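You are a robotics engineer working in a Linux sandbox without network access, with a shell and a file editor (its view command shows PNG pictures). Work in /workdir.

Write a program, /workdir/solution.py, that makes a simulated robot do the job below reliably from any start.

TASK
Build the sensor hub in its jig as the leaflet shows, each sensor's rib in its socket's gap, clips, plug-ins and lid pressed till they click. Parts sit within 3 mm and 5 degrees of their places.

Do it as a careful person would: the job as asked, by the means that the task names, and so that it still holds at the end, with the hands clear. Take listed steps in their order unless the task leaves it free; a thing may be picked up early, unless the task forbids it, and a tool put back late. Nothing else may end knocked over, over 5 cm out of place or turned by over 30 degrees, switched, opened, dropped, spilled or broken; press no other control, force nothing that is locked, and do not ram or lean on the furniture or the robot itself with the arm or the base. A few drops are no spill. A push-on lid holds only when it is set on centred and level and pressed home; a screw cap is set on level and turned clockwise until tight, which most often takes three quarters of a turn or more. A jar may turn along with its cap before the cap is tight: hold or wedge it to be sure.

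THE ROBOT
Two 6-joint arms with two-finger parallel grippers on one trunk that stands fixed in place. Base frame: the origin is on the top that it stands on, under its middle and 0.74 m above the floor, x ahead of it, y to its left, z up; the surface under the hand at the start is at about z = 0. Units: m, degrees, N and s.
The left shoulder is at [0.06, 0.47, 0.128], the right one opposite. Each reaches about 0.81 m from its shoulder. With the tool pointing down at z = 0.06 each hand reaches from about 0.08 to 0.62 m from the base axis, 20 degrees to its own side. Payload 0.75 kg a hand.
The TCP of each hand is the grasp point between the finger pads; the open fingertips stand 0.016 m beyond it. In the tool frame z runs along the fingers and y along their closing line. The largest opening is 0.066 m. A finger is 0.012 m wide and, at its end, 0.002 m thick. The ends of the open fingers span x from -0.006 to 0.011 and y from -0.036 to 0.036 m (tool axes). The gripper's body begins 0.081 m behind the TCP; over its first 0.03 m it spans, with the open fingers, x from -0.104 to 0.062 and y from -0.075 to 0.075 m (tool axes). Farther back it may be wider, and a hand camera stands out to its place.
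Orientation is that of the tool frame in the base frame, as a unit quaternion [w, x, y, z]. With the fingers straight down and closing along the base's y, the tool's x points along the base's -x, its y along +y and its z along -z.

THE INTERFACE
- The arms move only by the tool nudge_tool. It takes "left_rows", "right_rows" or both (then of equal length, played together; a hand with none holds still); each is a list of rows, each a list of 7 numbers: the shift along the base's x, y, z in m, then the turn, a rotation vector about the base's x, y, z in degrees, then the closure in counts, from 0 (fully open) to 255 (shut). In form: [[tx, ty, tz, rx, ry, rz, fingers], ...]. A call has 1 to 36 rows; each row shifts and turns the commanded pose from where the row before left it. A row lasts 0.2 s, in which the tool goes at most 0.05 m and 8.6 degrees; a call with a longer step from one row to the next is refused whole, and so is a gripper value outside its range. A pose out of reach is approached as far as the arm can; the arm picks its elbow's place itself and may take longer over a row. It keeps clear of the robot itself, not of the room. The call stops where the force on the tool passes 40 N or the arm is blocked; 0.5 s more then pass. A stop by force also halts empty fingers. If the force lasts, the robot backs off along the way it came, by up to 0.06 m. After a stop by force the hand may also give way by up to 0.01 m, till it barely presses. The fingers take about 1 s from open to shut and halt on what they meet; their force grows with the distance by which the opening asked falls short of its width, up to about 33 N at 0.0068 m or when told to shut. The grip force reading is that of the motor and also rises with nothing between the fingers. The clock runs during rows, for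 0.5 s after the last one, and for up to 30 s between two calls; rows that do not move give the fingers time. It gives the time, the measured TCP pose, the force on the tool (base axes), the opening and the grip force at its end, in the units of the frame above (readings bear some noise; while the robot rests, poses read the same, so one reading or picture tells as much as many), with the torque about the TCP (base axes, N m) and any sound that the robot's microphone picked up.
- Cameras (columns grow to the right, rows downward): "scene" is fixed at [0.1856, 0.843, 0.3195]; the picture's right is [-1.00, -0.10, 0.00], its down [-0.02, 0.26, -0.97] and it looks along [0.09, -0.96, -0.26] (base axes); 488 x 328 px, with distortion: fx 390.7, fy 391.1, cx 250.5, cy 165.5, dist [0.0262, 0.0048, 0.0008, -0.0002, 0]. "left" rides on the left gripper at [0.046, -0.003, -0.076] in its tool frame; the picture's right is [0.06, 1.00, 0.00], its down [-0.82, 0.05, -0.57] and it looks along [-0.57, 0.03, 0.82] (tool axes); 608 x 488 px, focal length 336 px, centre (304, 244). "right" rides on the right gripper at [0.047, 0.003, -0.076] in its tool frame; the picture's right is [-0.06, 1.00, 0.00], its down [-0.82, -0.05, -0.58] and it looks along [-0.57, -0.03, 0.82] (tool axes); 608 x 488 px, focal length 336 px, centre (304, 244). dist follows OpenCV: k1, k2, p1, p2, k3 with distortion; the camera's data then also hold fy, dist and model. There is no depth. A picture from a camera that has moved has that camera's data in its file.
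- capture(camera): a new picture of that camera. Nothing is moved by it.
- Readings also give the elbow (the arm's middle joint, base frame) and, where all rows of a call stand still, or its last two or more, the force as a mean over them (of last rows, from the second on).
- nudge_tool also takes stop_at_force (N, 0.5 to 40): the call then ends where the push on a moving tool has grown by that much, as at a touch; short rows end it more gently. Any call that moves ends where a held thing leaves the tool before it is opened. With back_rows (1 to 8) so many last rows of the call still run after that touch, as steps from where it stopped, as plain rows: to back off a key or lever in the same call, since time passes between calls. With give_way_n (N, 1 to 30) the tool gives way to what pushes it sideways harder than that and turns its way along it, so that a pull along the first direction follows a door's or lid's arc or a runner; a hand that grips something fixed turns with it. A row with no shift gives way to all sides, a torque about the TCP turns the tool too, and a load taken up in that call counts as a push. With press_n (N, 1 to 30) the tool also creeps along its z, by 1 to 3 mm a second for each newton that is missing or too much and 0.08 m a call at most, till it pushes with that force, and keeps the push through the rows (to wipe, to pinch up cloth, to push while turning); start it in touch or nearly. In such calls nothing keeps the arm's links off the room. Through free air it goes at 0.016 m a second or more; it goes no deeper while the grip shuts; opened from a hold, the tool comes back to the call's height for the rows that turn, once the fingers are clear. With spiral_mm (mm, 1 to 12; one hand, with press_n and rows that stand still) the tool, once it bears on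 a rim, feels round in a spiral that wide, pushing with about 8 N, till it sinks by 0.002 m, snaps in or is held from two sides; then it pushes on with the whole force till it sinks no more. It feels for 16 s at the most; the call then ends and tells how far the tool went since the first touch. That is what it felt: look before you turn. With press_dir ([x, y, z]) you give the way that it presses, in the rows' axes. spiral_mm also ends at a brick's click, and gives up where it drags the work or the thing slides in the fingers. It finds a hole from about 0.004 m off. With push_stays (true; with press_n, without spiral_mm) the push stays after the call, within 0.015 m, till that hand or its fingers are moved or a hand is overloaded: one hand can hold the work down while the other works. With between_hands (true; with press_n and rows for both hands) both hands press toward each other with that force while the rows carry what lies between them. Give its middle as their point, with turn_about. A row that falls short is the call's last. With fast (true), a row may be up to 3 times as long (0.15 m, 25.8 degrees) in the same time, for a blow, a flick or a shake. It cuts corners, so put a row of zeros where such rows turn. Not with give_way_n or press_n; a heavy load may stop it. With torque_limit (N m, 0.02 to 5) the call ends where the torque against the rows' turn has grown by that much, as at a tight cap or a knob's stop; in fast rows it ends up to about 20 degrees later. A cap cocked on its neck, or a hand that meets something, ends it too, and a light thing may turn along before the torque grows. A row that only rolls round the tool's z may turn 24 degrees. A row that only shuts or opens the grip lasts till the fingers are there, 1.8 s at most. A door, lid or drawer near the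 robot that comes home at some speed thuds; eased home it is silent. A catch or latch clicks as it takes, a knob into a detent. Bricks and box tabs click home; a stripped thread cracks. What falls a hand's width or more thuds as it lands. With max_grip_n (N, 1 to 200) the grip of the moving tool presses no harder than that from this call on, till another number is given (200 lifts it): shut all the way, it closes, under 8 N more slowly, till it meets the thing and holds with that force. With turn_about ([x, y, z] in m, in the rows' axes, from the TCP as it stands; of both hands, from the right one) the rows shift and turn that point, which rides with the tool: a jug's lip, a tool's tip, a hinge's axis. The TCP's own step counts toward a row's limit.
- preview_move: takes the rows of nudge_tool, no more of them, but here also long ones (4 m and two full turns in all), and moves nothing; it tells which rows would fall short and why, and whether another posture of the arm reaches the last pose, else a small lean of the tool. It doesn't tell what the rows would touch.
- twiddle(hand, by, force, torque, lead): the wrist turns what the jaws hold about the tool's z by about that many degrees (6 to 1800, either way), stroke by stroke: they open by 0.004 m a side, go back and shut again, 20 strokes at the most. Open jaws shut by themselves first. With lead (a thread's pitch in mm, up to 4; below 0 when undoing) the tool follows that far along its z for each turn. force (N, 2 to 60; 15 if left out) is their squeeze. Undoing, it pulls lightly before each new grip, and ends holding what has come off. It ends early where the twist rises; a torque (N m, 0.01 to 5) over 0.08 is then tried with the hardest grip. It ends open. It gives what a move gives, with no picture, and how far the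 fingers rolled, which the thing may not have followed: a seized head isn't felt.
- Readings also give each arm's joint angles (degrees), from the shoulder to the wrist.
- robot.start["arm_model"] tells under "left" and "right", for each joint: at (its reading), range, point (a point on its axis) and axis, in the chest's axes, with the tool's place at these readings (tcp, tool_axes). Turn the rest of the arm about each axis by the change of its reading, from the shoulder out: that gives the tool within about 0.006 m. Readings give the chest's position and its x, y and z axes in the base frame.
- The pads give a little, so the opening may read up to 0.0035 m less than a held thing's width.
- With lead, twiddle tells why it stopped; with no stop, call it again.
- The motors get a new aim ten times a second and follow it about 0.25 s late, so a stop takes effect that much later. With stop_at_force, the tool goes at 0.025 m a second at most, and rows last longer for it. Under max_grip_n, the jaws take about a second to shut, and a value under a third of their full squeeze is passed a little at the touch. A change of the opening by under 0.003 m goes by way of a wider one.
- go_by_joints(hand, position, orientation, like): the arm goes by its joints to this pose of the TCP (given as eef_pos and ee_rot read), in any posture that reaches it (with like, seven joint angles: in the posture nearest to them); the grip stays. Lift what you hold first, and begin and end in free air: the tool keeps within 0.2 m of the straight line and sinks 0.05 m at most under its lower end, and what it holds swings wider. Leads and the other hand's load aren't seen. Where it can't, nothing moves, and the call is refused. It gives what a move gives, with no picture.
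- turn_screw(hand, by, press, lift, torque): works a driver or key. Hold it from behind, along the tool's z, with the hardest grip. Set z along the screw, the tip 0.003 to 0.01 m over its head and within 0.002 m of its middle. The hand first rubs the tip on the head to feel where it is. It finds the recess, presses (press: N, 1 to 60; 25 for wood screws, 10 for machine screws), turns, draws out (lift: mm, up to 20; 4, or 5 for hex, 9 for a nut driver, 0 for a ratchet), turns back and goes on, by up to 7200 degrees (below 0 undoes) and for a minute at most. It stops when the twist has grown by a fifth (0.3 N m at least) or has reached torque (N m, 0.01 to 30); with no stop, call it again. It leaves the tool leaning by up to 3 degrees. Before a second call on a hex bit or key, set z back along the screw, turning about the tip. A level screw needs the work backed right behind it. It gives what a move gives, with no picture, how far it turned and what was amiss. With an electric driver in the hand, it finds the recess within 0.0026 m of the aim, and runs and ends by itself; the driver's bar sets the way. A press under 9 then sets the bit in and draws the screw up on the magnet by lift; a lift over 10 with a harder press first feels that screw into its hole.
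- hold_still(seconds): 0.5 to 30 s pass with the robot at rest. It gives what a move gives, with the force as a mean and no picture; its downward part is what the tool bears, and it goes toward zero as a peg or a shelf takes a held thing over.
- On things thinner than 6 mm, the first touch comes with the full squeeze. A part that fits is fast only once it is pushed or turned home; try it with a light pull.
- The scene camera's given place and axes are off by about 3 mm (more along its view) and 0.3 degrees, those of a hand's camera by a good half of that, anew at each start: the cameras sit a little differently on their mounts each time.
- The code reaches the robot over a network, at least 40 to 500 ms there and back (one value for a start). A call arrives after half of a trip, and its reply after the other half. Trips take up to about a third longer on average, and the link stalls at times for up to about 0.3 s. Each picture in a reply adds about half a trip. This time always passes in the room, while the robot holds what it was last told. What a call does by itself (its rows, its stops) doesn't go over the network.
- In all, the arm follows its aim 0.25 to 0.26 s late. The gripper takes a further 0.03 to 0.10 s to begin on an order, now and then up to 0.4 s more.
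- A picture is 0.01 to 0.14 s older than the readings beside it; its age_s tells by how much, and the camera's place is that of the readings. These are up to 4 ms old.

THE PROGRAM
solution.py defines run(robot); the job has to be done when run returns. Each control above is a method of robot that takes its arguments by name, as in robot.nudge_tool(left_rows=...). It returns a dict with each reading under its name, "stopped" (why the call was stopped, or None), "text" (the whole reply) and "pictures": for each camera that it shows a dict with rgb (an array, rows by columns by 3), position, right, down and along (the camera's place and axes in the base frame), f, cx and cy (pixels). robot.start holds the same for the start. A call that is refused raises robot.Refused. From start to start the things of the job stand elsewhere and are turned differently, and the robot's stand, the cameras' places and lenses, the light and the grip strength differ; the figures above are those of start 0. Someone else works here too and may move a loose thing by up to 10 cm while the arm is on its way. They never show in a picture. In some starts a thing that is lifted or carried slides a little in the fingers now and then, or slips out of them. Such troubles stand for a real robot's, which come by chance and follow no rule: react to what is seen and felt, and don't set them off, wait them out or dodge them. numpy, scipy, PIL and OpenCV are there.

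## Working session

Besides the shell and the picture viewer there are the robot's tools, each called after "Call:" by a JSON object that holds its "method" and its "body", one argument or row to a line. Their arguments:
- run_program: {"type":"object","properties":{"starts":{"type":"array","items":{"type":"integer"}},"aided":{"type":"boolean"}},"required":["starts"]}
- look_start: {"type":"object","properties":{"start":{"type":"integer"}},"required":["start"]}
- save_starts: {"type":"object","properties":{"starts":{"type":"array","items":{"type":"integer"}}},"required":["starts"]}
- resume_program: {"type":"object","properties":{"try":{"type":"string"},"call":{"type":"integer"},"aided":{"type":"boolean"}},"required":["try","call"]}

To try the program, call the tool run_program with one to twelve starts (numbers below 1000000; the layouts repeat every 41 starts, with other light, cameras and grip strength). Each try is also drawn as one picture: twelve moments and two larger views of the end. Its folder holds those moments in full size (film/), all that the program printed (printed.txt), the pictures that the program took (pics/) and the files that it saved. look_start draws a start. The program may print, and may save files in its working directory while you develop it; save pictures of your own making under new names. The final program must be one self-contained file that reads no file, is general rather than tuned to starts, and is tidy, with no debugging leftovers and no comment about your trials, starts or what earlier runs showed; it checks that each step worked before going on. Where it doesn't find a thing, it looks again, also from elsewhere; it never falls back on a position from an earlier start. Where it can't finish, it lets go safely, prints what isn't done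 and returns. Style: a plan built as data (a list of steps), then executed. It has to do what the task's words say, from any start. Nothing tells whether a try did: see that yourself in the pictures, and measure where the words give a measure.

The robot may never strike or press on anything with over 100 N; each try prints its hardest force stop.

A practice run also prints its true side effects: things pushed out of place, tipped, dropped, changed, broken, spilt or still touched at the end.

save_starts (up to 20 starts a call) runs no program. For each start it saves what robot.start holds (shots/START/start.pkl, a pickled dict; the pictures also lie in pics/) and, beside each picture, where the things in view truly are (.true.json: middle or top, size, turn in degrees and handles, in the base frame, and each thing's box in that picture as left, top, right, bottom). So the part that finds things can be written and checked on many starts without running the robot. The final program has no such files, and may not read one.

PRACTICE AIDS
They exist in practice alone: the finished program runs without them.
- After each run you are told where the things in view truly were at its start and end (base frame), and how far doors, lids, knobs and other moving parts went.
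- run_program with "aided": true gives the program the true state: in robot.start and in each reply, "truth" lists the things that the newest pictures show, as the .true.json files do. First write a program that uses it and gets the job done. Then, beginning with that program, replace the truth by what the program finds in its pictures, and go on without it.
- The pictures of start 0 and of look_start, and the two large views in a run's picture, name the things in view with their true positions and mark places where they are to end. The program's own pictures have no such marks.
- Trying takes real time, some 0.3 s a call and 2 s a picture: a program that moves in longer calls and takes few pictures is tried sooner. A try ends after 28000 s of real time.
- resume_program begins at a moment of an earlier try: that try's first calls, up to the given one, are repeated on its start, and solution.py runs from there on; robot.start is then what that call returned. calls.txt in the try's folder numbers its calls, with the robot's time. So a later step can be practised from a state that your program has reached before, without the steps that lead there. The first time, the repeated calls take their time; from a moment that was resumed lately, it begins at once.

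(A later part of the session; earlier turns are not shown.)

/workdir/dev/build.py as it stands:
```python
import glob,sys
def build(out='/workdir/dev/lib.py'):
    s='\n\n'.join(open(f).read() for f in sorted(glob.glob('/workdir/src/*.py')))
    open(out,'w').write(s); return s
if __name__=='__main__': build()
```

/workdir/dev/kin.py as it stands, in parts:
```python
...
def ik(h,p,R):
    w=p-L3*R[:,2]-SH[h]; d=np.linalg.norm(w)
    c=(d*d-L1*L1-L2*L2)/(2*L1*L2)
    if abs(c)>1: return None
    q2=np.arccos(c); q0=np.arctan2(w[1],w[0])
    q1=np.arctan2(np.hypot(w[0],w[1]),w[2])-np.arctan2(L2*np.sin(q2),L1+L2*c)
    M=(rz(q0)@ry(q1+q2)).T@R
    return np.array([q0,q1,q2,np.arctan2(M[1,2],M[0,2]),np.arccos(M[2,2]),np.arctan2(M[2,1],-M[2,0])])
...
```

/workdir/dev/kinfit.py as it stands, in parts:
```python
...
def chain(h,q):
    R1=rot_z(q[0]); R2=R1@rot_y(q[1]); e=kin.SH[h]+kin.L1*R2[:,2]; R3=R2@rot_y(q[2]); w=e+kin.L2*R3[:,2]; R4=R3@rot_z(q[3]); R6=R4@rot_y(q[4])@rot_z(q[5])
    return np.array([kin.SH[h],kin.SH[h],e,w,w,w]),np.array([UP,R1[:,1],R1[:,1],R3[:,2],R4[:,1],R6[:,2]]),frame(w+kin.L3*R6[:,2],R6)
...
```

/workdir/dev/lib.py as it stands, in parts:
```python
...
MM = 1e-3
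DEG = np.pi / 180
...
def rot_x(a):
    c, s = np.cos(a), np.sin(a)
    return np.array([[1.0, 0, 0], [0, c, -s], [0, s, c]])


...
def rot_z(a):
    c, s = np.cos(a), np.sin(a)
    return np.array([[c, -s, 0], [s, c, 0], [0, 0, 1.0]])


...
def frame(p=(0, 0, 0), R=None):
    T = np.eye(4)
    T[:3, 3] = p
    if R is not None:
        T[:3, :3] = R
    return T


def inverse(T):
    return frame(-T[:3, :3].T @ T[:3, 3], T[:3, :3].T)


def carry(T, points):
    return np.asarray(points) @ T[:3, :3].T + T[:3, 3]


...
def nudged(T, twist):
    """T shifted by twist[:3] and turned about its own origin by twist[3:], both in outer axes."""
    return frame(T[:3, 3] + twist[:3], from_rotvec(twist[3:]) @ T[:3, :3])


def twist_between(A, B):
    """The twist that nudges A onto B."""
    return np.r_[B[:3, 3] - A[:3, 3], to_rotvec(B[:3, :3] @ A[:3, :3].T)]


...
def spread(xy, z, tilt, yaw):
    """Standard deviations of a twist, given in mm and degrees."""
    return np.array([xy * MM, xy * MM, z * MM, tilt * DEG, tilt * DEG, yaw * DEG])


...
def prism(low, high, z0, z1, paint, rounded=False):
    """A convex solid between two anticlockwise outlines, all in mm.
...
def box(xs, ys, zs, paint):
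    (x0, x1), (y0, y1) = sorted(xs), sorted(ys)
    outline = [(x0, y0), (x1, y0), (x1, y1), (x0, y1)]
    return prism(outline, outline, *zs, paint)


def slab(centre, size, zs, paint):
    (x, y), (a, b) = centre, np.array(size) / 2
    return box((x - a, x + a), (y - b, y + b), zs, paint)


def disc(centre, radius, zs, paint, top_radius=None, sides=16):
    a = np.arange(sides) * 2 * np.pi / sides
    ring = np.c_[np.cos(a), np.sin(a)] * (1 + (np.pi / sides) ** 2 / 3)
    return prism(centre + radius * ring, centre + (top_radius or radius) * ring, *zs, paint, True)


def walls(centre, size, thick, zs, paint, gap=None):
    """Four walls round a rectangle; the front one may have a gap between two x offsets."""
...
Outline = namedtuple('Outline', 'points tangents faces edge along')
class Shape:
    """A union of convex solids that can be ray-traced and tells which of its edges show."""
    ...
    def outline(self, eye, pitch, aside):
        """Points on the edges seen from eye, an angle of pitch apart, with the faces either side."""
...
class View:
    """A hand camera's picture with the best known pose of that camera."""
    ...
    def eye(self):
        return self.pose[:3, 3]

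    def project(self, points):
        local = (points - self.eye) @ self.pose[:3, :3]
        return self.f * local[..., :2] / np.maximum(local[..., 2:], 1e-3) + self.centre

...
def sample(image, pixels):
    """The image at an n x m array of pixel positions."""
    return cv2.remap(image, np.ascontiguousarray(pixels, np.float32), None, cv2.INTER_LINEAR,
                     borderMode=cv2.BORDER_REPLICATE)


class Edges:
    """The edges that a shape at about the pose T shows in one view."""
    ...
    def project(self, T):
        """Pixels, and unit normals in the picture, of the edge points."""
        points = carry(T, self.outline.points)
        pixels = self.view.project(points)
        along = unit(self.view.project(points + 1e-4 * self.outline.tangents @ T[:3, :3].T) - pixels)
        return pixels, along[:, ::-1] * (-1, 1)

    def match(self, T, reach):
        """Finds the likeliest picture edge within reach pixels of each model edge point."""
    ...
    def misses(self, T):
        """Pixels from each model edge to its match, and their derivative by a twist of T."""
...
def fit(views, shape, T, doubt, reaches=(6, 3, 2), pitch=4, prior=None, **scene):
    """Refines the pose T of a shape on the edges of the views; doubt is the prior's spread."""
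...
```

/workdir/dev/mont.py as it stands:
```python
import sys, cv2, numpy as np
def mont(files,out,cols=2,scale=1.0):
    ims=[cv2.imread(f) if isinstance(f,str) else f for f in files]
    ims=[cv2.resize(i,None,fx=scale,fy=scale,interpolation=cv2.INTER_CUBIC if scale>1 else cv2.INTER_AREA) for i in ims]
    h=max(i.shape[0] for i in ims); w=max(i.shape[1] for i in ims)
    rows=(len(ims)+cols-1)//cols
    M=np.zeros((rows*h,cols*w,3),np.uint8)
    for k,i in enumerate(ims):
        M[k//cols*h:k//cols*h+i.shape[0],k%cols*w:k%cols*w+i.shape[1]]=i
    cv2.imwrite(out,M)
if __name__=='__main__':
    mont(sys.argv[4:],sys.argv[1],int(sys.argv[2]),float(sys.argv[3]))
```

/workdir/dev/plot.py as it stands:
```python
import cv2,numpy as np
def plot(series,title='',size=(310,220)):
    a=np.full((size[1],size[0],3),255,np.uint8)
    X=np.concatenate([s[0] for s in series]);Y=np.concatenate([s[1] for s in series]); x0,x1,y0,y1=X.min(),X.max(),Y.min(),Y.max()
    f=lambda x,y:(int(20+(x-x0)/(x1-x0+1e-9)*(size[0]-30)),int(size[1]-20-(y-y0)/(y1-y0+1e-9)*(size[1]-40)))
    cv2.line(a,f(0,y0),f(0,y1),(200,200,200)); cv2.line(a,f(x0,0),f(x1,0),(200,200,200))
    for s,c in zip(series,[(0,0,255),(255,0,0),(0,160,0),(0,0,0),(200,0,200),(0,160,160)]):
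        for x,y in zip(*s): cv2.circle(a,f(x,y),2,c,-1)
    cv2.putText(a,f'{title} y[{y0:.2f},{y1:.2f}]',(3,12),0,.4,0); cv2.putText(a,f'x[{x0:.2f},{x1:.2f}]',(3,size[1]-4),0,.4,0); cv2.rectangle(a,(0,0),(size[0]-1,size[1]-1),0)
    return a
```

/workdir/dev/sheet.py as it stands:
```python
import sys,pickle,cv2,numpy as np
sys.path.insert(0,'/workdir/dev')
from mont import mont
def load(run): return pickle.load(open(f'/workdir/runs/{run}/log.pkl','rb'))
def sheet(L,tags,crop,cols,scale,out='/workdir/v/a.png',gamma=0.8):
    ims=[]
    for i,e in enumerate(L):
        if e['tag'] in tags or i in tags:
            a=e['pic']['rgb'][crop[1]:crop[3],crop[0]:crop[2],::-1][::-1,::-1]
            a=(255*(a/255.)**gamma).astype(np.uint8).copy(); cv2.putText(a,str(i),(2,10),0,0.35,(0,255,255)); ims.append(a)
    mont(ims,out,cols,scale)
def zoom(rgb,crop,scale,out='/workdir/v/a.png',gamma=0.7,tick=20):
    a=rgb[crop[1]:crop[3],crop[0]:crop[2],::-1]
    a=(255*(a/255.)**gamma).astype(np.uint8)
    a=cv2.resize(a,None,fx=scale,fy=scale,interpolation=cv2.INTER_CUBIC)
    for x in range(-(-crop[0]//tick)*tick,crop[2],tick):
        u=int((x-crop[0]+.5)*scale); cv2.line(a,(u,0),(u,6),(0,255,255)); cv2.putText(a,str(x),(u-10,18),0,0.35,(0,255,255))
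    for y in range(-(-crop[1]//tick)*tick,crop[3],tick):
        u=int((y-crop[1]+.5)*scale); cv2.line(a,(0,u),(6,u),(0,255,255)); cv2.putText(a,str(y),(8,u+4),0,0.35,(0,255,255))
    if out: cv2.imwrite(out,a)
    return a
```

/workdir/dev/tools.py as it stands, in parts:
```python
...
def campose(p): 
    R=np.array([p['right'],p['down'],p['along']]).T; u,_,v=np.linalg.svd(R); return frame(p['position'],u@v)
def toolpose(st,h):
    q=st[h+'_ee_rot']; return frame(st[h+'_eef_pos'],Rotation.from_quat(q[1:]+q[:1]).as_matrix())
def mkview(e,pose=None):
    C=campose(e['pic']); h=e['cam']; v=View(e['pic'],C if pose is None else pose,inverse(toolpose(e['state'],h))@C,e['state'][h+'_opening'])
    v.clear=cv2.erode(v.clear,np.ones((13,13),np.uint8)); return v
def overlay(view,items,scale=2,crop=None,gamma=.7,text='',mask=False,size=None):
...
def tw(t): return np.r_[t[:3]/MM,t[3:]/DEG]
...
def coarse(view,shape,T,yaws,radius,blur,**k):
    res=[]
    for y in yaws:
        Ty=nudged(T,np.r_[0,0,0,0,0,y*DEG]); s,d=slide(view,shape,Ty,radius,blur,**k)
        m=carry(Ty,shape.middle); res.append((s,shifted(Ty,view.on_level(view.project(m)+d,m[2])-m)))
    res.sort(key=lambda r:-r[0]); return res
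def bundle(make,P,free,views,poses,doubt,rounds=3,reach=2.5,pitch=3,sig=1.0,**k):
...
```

View /workdir/v/a.png

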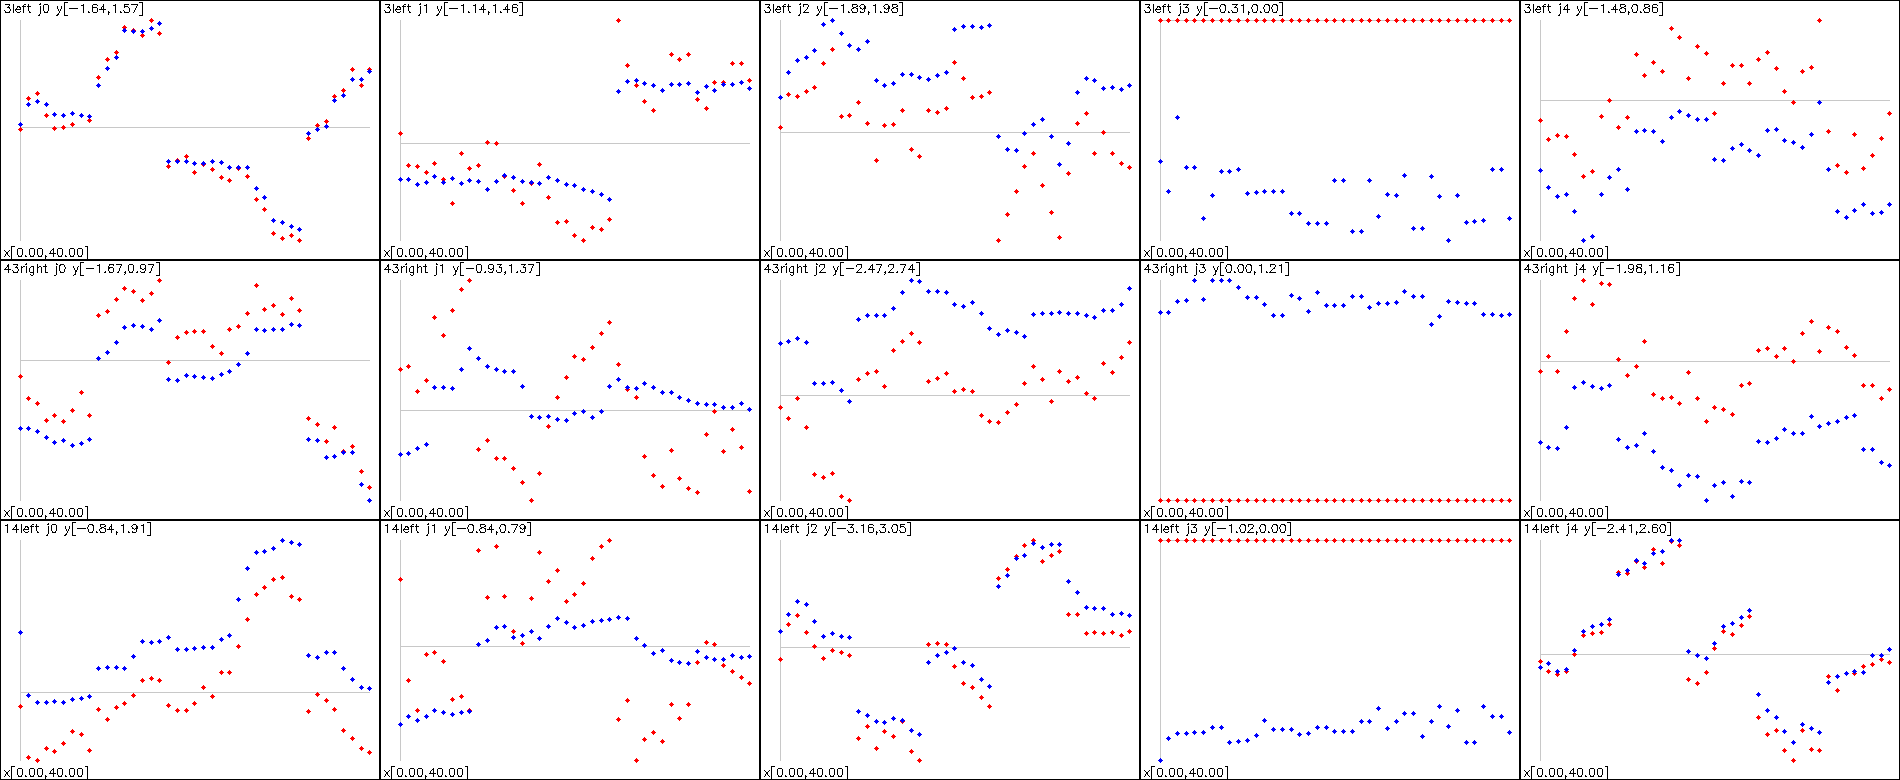

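```bash
cd /workdir/dev; cat > hyst.py <<'E'
from kinfit import *
from plot import plot
S=[[] for j in range(10)]
for s in (3,43,14):
  for h in ('left','right'):
    M=[m for m in pickle.load(open(f'../runs/007_start{s}/moves.pkl','rb')) if m[0]==h][-41:-2]
    qc=np.array([kin.ik(h,m[1],m[2]) for m in M]); qm=np.array([kin.ik(h,toolpose(m[3],h)[:3,3],toolpose(m[3],h)[:3,:3]) for m in M])
    tau=[]
    for m,q in zip(M,qm):
        P,A,T=chain(h,q); tau.append(np.cross(A,T[:3,3]-P)@m[3][h+'_ft_force']+A@m[3][h+'_torque'])
    tau=np.array(tau); lag=(qc-qm)/DEG; dq=np.diff(qm,axis=0)/DEG
    for k,j in enumerate((0,1,2,4)):
        l=lag[1:,j]; l=l-(np.percentile(l,92)+np.percentile(l,8))/2
        S[k].append((np.clip(dq[:,j],-1,1),np.clip(l,-1,1))); S[4+k].append((np.clip(l,-1,1),tau[1:,j]))
mont([plot(S[k],['lag vs dq','tau vs lag'][k//4]+f' j{(0,1,2,4)[k%4]}',(400,280)) for k in range(8)],'/workdir/v/a.png',4)
E
python3 hyst.py; cd ..; python3 -c "
from dev.sheet import *
M=load('007_start1');L=load('007_start2')
print([(i,e['tag']) for i,e in enumerate(M)]);print([(i,e['tag']) for i,e in enumerate(L)])
sheet([M[i] for i in (0,1,2,3,4,5,6,9,10,11,12,13)]+[L[i] for i in (11,14,17,18)],range(99),(230,25,390,185),8,1.5,'v/b.png')
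sheet(M,['hand'],(130,150,480,488),6,.9,'v/c.png',.5)
"
```

```text
[(0, 'sensor'), (1, 'sensor'), (2, 'sensor'), (3, 'sensor'), (4, 'sensor'), (5, 'relay'), (6, 'relay'), (7, 'relay'), (8, 'relay'), (9, 'block'), (10, 'block'), (11, 'block'), (12, 'block'), (13, 'fuse'), (14, 'fuse'), (15, 'fuse'), (16, 'fuse'), (17, 'lid'), (18, 'lid'), (19, 'lid'), (20, 'lid'), (21, 'lid'), (22, 'tray'), (23, 'tray'), (24, 'tray'), (25, 'tray'), (26, 'tray'), (27, 'hand'), (28, 'handl'), (29, 'hand'), (30, 'handl'), (31, 'hand'), (32, 'handl'), (33, 'hand'), (34, 'handl'), (35, 'hand'), (36, 'handl'), (37, 'hand'), (38, 'handl')]
[(0, 'board'), (1, 'board'), (2, 'board'), (3, 'board'), (4, 'board'), (5, 'board'), (6, 'board'), (7, 'board'), (8, 'board'), (9, 'board'), (10, 'board'), (11, 'spacer'), (12, 'spacer'), (13, 'spacer'), (14, 'clip'), (15, 'clip'), (16, 'clip'), (17, 'fuse'), (18, 'fuse'), (19, 'fuse'), (20, 'grip'), (21, 'grip'), (22, 'grip'), (23, 'grip'), (24, 'grip'), (25, 'grip'), (26, 'grip')]
```

View /workdir/v/a.png

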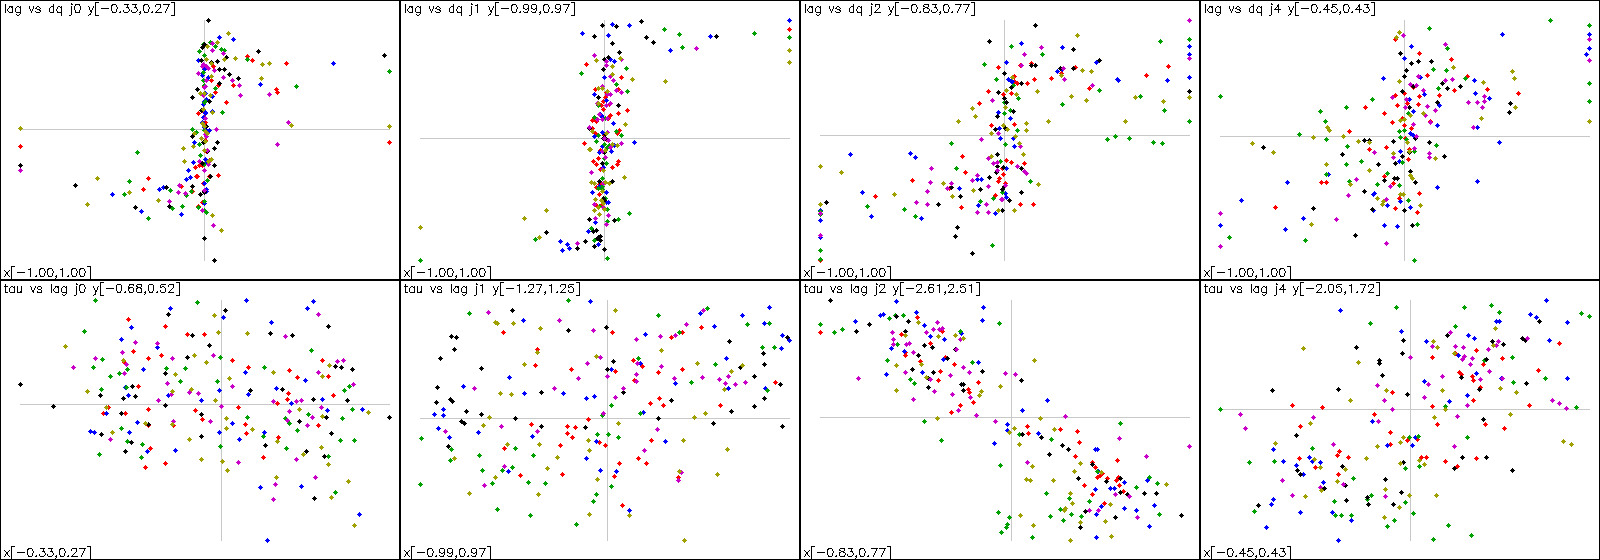

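View /workdir/v/b.png

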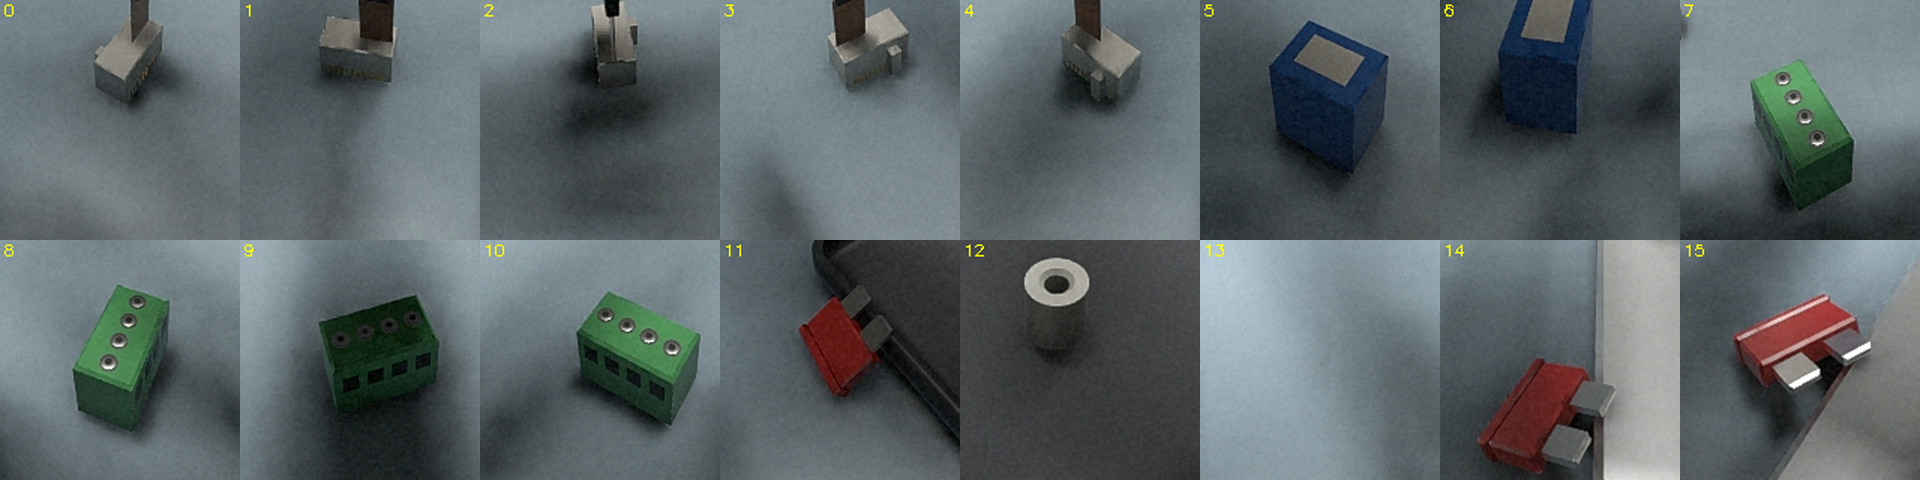

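View /workdir/v/c.png

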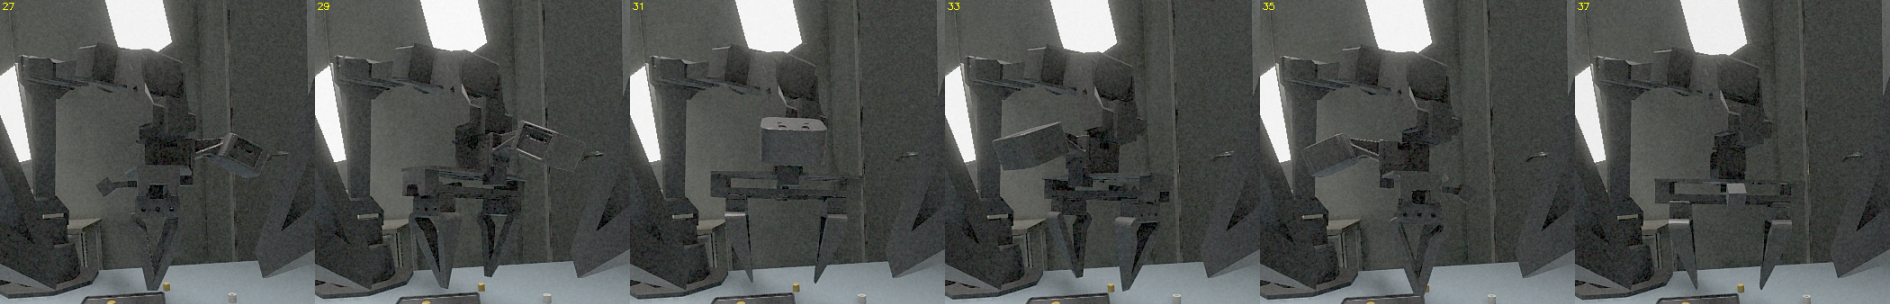

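```bash
cd /workdir/dev
cat > hand.py <<'E'
from tools import *
M=load('007_start1'); ims=[]
for i,ax in ((27,0),(35,0),(37,1)):
    e=M[i]; v=mkview(e); T=toolpose(e['state'],'left')
    a,z=np.meshgrid(np.arange(-120,100,1/2.8),np.arange(-190,50,1/2.8)); X=np.zeros(a.shape+(3,)); X[...,ax]=a; X[...,2]=z
    im=sample(v.rgb[...,::-1].copy(),v.project(carry(T,X*MM))); im=(255*np.clip(im/130.,0,1)**.8).astype(np.uint8)
    for k in range(-120,100,20): u=int((k+120)*2.8); cv2.line(im,(u,0),(u,700),(0,130,130)); cv2.putText(im,str(k),(u,10),0,.35,(0,255,255))
    for k in range(-180,50,20): u=int((k+190)*2.8); cv2.line(im,(0,u),(700,u),(0,130,130)); cv2.putText(im,str(k),(0,u),0,.35,(0,255,255))
    ims.append(im)
mont(ims,'/workdir/v/a.png',3)
L=load('007_start2')
mont([zoom(L[i]['pic']['rgb'],(154,140,454,300),3.1,None,.4) for i in (20,22,24,26)],'/workdir/v/b.png',2); print([L[i]['state']['left_opening'] for i in range(20,27)])
E
python3 hand.py
```

```text
[0.066, 0.0499, 0.035, 0.0251, 0.0139, 0.0059, 0.0]
```

View /workdir/v/a.png

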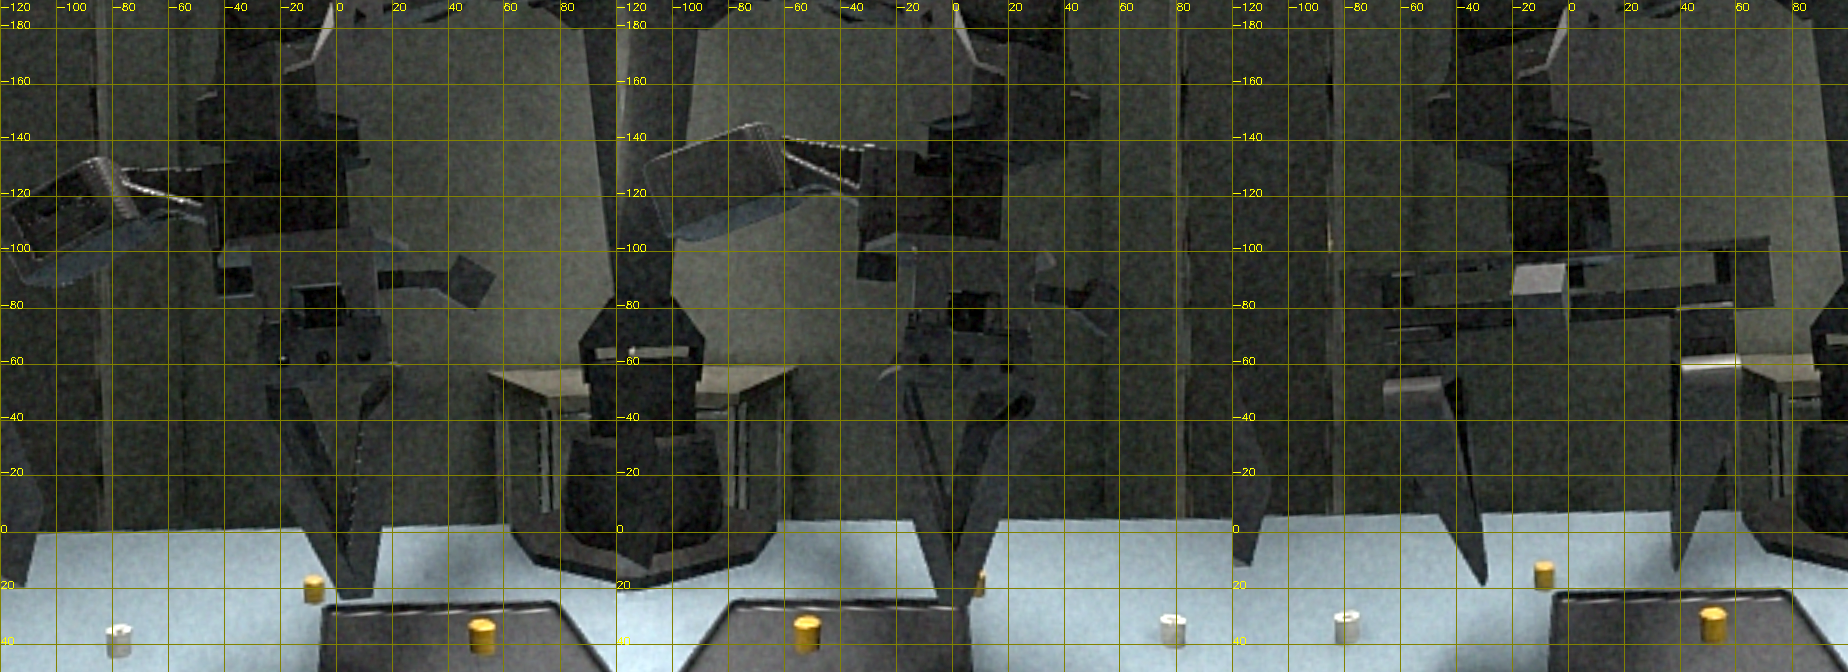

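View /workdir/v/b.png

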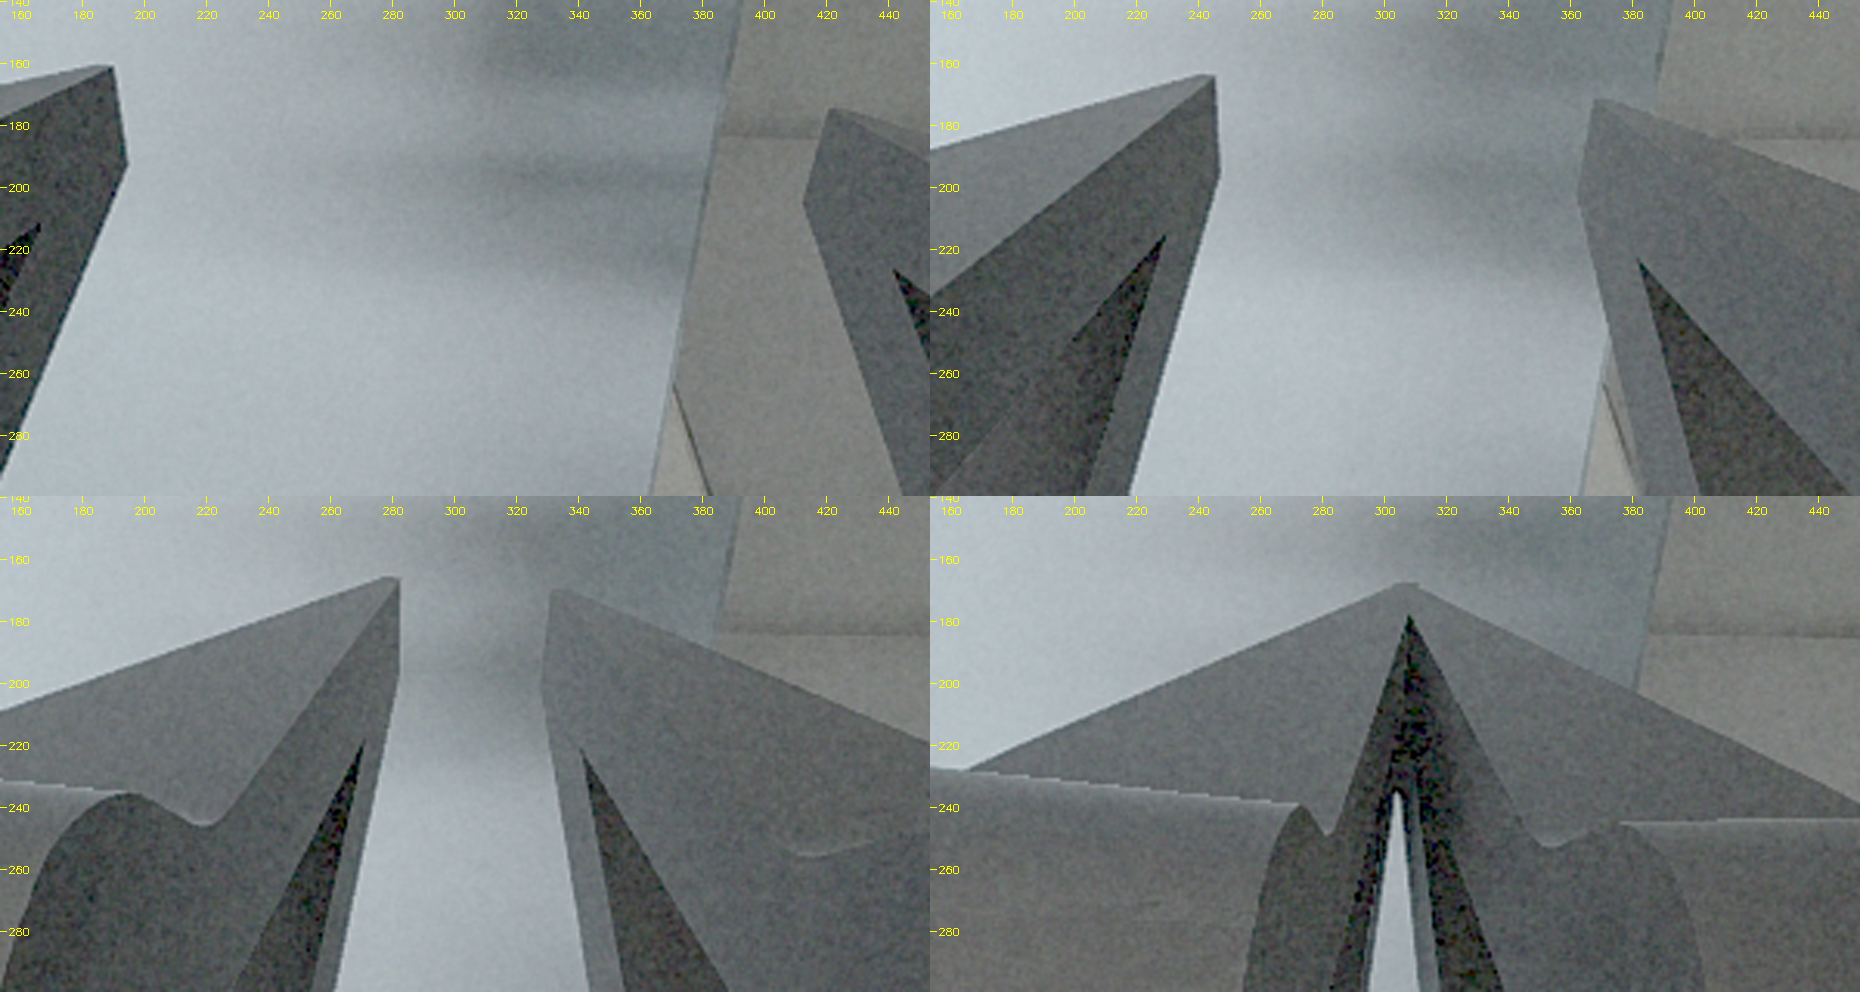

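```bash
cd /workdir/dev; cat > ba_finger.py <<'E'
from tools import *
P=dict(xl=-6,xh=6,y0=0,y1=1.7,XL=-16,XH=19,Y0=2,Y1=20,zt=16)
def make(p,o):
    g=type('o',(),p); out=[]
    for s in (-1,1):
        f=lambda a,b,c,d:[(x,s*(y+o*500)) for x,y in [(a,c),(b,c),(b,d),(a,d)][::s]]
        out.append(prism(f(g.XL,g.XH,g.Y0,g.Y1),f(g.xl,g.xh,g.y0,g.y1),-35,g.zt,'black'))
    return Shape(out)
groups=[[e for e in load('007_start2') if e['tag']=='grip'][:-1],[e for e in load('006_start1') if e['tag']=='grip'][:-1]]
for s in range(30):
    d=pickle.load(open(f'../shots/{s}/start.pkl','rb'))
    for h in ('left','right'): groups.append([dict(cam=h,pic=d['pictures'][h],state=d)])
G=[]
for g in groups:
    vs=[]
    for e in g:
        X=inverse(toolpose(e['state'],e['cam']))@campose(e['pic']) if not vs else vs[0][0].pose
        v=View(e['pic'],X); v.clear[300:]=0; o=e['state'][e['cam']+'_opening']
        if o<.03: v.clear[225:,:200]=0; v.clear[225:,410:]=0
        vs.append((v,o))
    G.append([vs,np.eye(4)])
names=[k for k in P if k not in('Y1',)]; doubt=np.r_[[1.6*MM]*3,[.2*DEG]*3]; S=np.diag(doubt**-2.)
def sil(e):
    k=(e.outline.faces==-1).any(1); e.outline=Outline(*(c[k] for c in e.outline)); e.contrast=e.contrast[k]; return e
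for reach in (20,20,14,10,8,6,4,3,3,2,2,2,2):
    H=np.eye(len(names))*.3; gr=np.zeros(len(names)); rms=[]
    for g in G:
        for rep in range(2):
            T=g[1]; Ms=[];Js=[];Ws=[];Ps=[]
            for v,o in g[0]:
                sh=make(P,o); e=sil(Edges(v,sh,T,3)); e.match(T,reach); m,J=e.misses(T); w=e.weight/(1+(m/(.5*reach))**2)**2; ol=e.outline
                d=[(make({**P,n:P[n]+.01},o).ends-sh.ends)/.01 for n in names]
                Ps.append(np.array([((D[ol.edge,0]*(1-ol.along[:,None])+D[ol.edge,1]*ol.along[:,None])*J[:,:3]).sum(1) for D in d]).T); Ms.append(m);Js.append(J);Ws.append(w)
            m,J,w,Jp=map(np.concatenate,(Ms,Js,Ws,Ps)); A=np.linalg.inv((J.T*w)@J+S); B=(Jp.T*w)@J; r=J.T@(w*m)+S@twist_between(T,np.eye(4))
            g[1]=nudged(T,A@r)
        H+=(Jp.T*w)@Jp-B@A@B.T; gr+=Jp.T@(w*m)-B@A@r; rms.append(np.median(abs(m)))
    for n,x in zip(names,np.linalg.solve(H,gr)): P[n]+=x
print({k:round(v,2) for k,v in P.items()},np.array(rms[:20])); X=np.array([tw(twist_between(np.eye(4),g[1])) for g in G]); print(X.mean(0),X.std(0)); print(X[[8,9,30,31]])
E
python3 ba_finger.py
cat > ba_board.py <<'E'
from tools import *
P=dict(t=1.6,hr=3.2,rr=6,fx=19,fy=-32,fa=21,fb=8,ft=1.5,fz=9,gx=-19,gy=-32,ga=31,gb=19.4,gt=2.5,gz=7,sp=26,sy=0,sa=25.4,sb=15.4,st=2.4,sz=6,g0=3,g1=7.3,rx=30,ry=31,ra=25.4,rb=20.4,rt=2.4,rz=8,kx=0,ky=31,ka=22,kb=16,kz=23.6,kt=1.6,k0=4,hx=56,hy=36,ho=46,bx=67,by=46)
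CH=[(36.7,-19.8,8,4),(60,4.6,6,9),(-42.5,-20.2,6,4),(-60,-12,8,8)]
def make(p):
    g=type('o',(),p); t=g.t
    s=[slab((0,0),(2*g.bx,2*g.by),(0,t),'pcb')]
    for c in [(-g.hx,-g.hy),(-g.hx,g.hy),(g.ho,-g.hy),(g.hx,g.hy)]: s+=[disc(c,g.rr,(t-.1,t+.02),'gold'),disc(c,g.hr,(t-.1,t+.04),'dark')]
    s+=walls((g.fx,g.fy),(g.fa,g.fb),g.ft,(t,g.fz),'black')+walls((g.gx,g.gy),(g.ga,g.gb),g.gt,(t,g.gz),'green')
    for k in (-1.5,-.5,.5,1.5): s+=walls((k*g.sp,g.sy),(g.sa,g.sb),g.st,(t,g.sz),'beige',(g.g0,g.g1))
    for k in (-1,1): s+=walls((k*g.rx,g.ry),(g.ra,g.rb),g.rt,(t,g.rz),'black')
    s+=[slab((g.kx,g.ky),(g.ka,g.kb),(t,g.k0),'grey')]+[slab((g.kx+k*(g.ka-g.kt),g.ky),(g.kt,g.kb),(g.k0,g.kz),'grey') for k in np.linspace(-.5,.5,6)]
    return s
E=load('006_start2')[:5]+load('007_start2')[:11]; views=[];poses=[]; sh=Shape(make(P)); T=frame((.45,.16,0),rot_z(-90*DEG))
for e in E:
    v=mkview(e); c=coarse(v,sh,T,range(-6,7,3),60,4)
    f=max((fit([v],sh,x[1],spread(20,10,5,5),(12,8,5,3),6) for x in c[:3]),key=lambda f:f.score); print(round(f.score,2),end=' ')
    if f.score>.3: views.append(v); poses.append(f.pose)
free=[k for k in P if k not in('t','hx')]
P,poses=bundle(make,P,free,views,poses,spread(20,10,5,5),4,4)
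P,poses=bundle(make,P,free,views,poses,spread(20,10,5,5),5,2)
sh=Shape(make(P))
mont([overlay(views[i],[(sh,poses[i])],2.1,(70,0,520,300)) for i in (1,8)],'/workdir/v/a.png',2)
E
python3 ba_board.py | tail -2
```

```text
{'xl': np.float64(-1.76), 'xh': np.float64(8.12), 'y0': np.float64(0.03), 'y1': np.float64(1.91), 'XL': np.float64(-19.48), 'XH': np.float64(19.63), 'Y0': np.float64(4.72), 'Y1': 20, 'zt': np.float64(16.48)} [0.19 0.17 0.07 0.05 0.07 0.38 0.06 0.06 0.05 0.1  0.08 0.08 0.06 0.04 0.06 0.07 0.05 0.04 0.04 0.04]
[-0.    0.08 -0.32 -0.01 -0.    0.01] [1.62 1.22 1.76 0.09 0.13 0.17]
[[ 0.97  1.76 -2.24  0.03 -0.11  0.  ]
 [ 0.05  0.22 -0.01 -0.23 -0.01  0.04]
 [ 1.03  0.59  0.08  0.13  0.01 -0.06]
 [-1.82 -1.45  3.39 -0.11 -0.02  0.01]]
scores [0.84 0.85 0.81 0.78 0.77 0.8  0.86 0.81 0.8  0.86 0.8  0.74 0.86 0.79 0.76 0.72]
hr=3.43, rr=5.56, fx=17.96, fy=-31.97, fa=20.86, fb=8.05, ft=1.49, fz=8.16, gx=-20.02, gy=-31.95, ga=30.09, gb=19.05, gt=2.30, gz=7.48, sp=26.00, sy=-0.01, sa=25.20, sb=15.25, st=2.27, sz=5.10, g0=2.25, g1=6.84, rx=29.99, ry=32.02, ra=25.14, rb=20.09, rt=2.33, rz=7.49, kx=0.05, ky=31.98, ka=21.92, kb=15.90, kz=23.61, kt=1.90, k0=1.73, hy=36.00, ho=46.02, bx=66.64, by=45.89
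```

View /workdir/v/a.png

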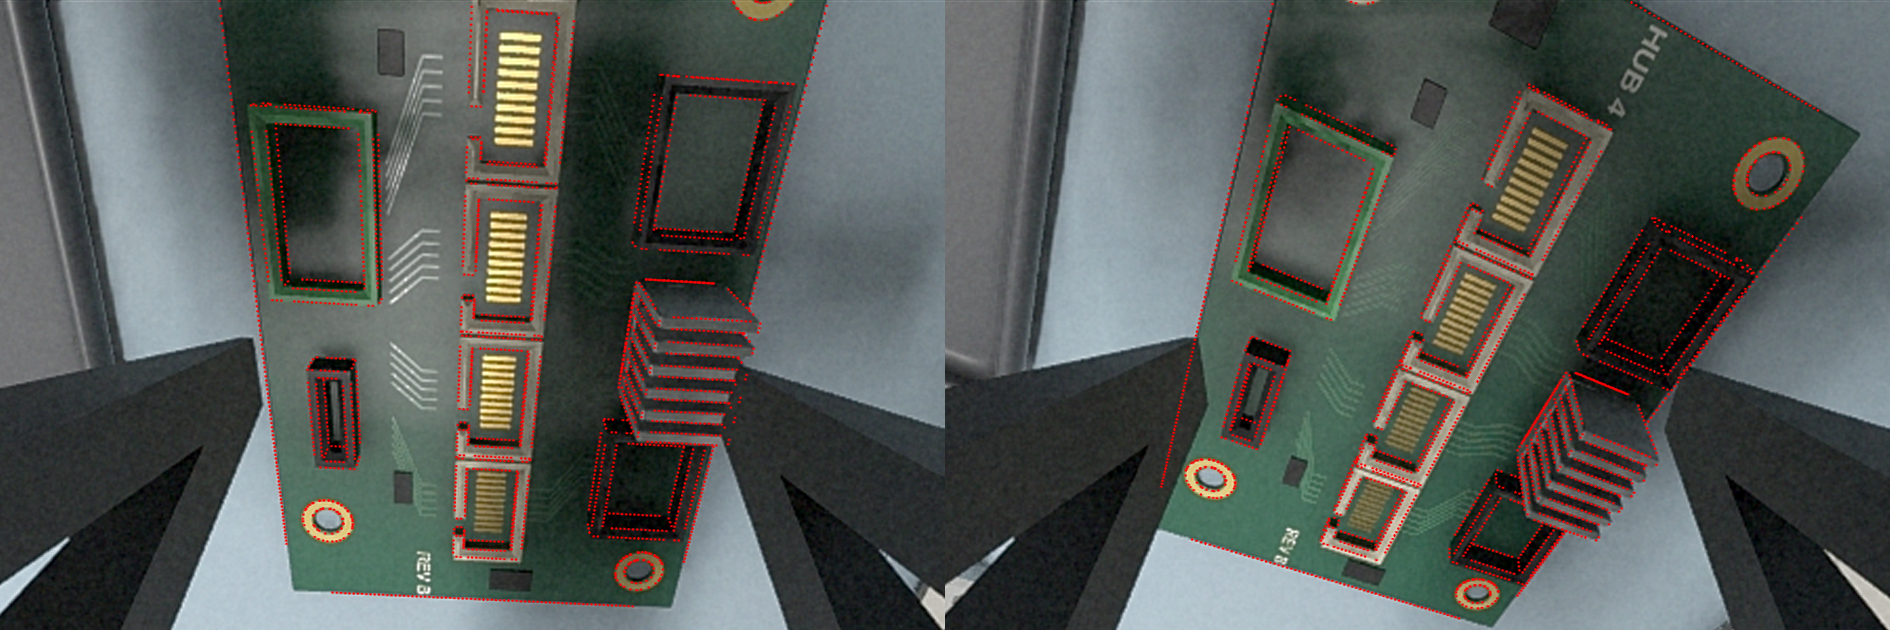

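```bash
cd /workdir/dev
cat > ba_parts.py <<'E'
from tools import *
A=load('006_start1');B=load('007_start1');C=load('006_start2');Dd=load('007_start2')
O=lambda p:type('o',(),p)
def sensor(p):
    g=O(p); return [slab((0,0),(20,g.b),(0,g.h),'white'),box((g.r0,g.r1),(-4,-g.ry),(0,g.rh),'white'),box((g.s0,g.s1),(-.3,.3),(g.h,g.hz),'brown'),box((g.h0,g.h1),(-g.hy,g.hy),(g.hz,g.top),'black')]
def relay(p):
    g=O(p); return [slab((0,0),(20,g.b),(0,g.h),'blue'),slab((g.x,g.y),(g.la,g.lb),(g.h-1,g.h+.05),'white')]
def block(p):
    g=O(p); return [slab((0,0),(25,g.b),(0,g.h),'green')]+[disc((k*g.p,g.y),g.r,(g.h-1,g.h+g.sh),'dark',sides=10) for k in (-1.5,-.5,.5,1.5)]+[slab((k*g.p,g.side*g.b/2),(g.w,.1),(g.z0,g.z1),'black') for k in (-1.5,-.5,.5,1.5)]
def fuse(p):
    g=O(p); return [slab((0,0),(g.a,g.b),(g.z0,g.z1),'red'),slab((0,0),(19,g.cb),(g.z1,g.h),'red')]+[slab((k*g.x,0),(g.w,g.t),(0,g.z0),'grey') for k in (-1,1)]
def spacer(p):
    g=O(p); return [disc((0,0),6.2,(0,g.h),'white'),disc((0,0),g.c,(g.h-1,g.h+.02),'grey'),disc((0,0),g.r,(g.h-1,g.h+.05),'dark')]
def clip(p):
    g=O(p); return [disc((0,0),6.5,(0,g.h),'yellow')]
def lid(p):
    g=O(p); return [slab((0,0),(170,g.b),(0,g.h),'lid'),slab((g.x,g.y),(g.ba,g.bb),(g.h,g.top),'maroon')]+[slab((g.vx+k*g.p,y),(g.w,g.l),(g.h-1,g.h+.05),'dark') for k in range(-4,5) for y in (g.v0,g.v1)]
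def tray(p):
    g=O(p); return walls((0,0),(230,g.b),g.t,(0,g.h),'black')+[slab((0,0),(225,135),(0,4),'dark')]
ims=[]
def run(make,P,E,T,rad=50,fixed=(),d=spread(10,6,2.5,5),yaws=range(-8,9,4),n=4):
    sh=Shape(make(P)); views=[];poses=[]
    for e in E:
        v=mkview(e); c=coarse(v,sh,T,yaws,rad,3)
        f=max((fit([v],sh,x[1],d,(8,5,3),3) for x in c[:3]),key=lambda f:f.score)
        if f.score>.3: views.append(v); poses.append(f.pose)
    print(make.__name__,len(E),len(views))
    if not views: return
    free=[k for k in P if k not in fixed]
    P,poses=bundle(make,P,free,views,poses,d,8,3,2); sh=Shape(make(P))
    ims.extend(overlay(views[i],[(sh,poses[i])],crop='auto',size=235) for i in np.linspace(0,len(views)-1,n).astype(int))
tag=lambda t,*L:[e for l in L for e in l if e['tag']==t]
F=lambda x,y,yaw,z=0:frame((x,y,z),rot_z(yaw*DEG))
run(sensor,dict(b=10,h=11,r0=2.8,r1=6.2,ry=8,rh=9,s0=-9,s1=-1,hz=31,h0=-9,h1=-1,hy=1.5,top=37),tag('sensor',A,B),F(.083,-.171,-88))
run(relay,dict(b=15,h=24,x=0,y=0,la=13,lb=9),tag('relay',A,B),F(.486,-.324,-65),n=2)
run(block,dict(b=14,h=18,p=6,y=0,r=2,sh=.6,w=4,z0=9,z1=13,side=-1),tag('block',A,B),F(.039,-.213,20),fixed=['side'])
Tf=frame((.316,-.401,.008),rot_z(82*DEG)@rot_x(126*DEG))@frame((0,0,-.0095)); Tg=frame((.316,-.401,.008),rot_z(82*DEG)@rot_x(-126*DEG))@frame((0,0,-.0095))
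for T in (Tf,Tg): run(fuse,dict(a=18.5,b=4,z0=6.5,z1=17,cb=5,h=19,x=4.6,w=5.2,t=1.5),tag('fuse',A,B),T,n=3)
run(spacer,dict(h=13,c=3.8,r=2.5),tag('spacer',C,Dd),F(.298,.272,0,.004),n=1)
run(clip,dict(h=14),tag('clip',C),F(.134,.138,0),n=1)
run(lid,dict(b=112,h=46,x=0,y=0,ba=100,bb=30,top=66,vx=0,p=10,w=2.5,l=16,v0=-34,v1=34),tag('lid',A,B),F(.407,-.199,73))
run(tray,dict(b=140,t=4,h=10),tag('tray',load('007_start14'))[4:],F(.246,-.273,-86),n=2)
mont(ims,'/workdir/v/a.png',8)
E
python3 ba_parts.py
```

```text
sensor 12 3
scores [0.92 0.95 0.92]
b=10.15(±0.4), h=12.10(±0.3), r0=2.80(±1.0), r1=5.99(±0.9), ry=7.61(±0.6), rh=9.00(±1.0), s0=-9.25(±0.6), s1=-1.20(±0.5), hz=30.13(±0.6), h0=-9.42(±0.8), h1=-0.60(±0.8), hy=0.93(±0.4), top=36.62(±0.6)
relay 11 11
scores [0.87 0.86 0.94 0.93 0.92 0.88 0.84 0.8  0.81 0.93 0.9 ]
b=14.96, h=22.30(±0.2), x=0.09, y=0.03, la=12.57, lb=8.49
block 9 9
scores [0.75 0.67 0.76 0.76 0.83 0.88 0.8  0.84 0.87]
b=14.09, h=17.29(±0.2), p=5.83, y=0.17, r=2.03, sh=1.23, w=3.77, z0=9.11(±0.2), z1=14.47(±0.2)
fuse 11 11
scores [0.8  0.74 0.79 0.82 0.84 0.84 0.9  0.84 0.78 0.82 0.77]
a=18.52, b=2.69, z0=6.77, z1=18.92, cb=4.34, h=18.86, x=4.73, w=5.30, t=0.52
fuse 11 11
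scores [0.5  0.45 0.42 0.58 0.47 0.49 0.57 0.46 0.53 0.53 0.42]
a=19.09, b=3.81, z0=6.57, z1=16.56(±0.3), cb=4.97(±0.3), h=19.38, x=4.67, w=5.41, t=1.58
spacer 5 5
scores [0.85 0.81 0.75 0.79 0.78]
h=12.73(±0.2), c=3.35, r=2.39
clip 2 2
scores [0.91 0.89]
h=14.22(±0.8)
lid 10 10
scores [0.78 0.74 0.76 0.79 0.75 0.67 0.87 0.79 0.67 0.77]
b=111.79, h=46.06(±0.4), x=0.05, y=0.10, ba=99.74, bb=31.21, top=66.44(±0.4), vx=0.23, p=10.14, w=3.10, l=13.89, v0=-35.06, v1=35.18
tray 4 4
scores [0.69 0.59 0.7  0.73]
b=141.58, t=2.15, h=12.40
```

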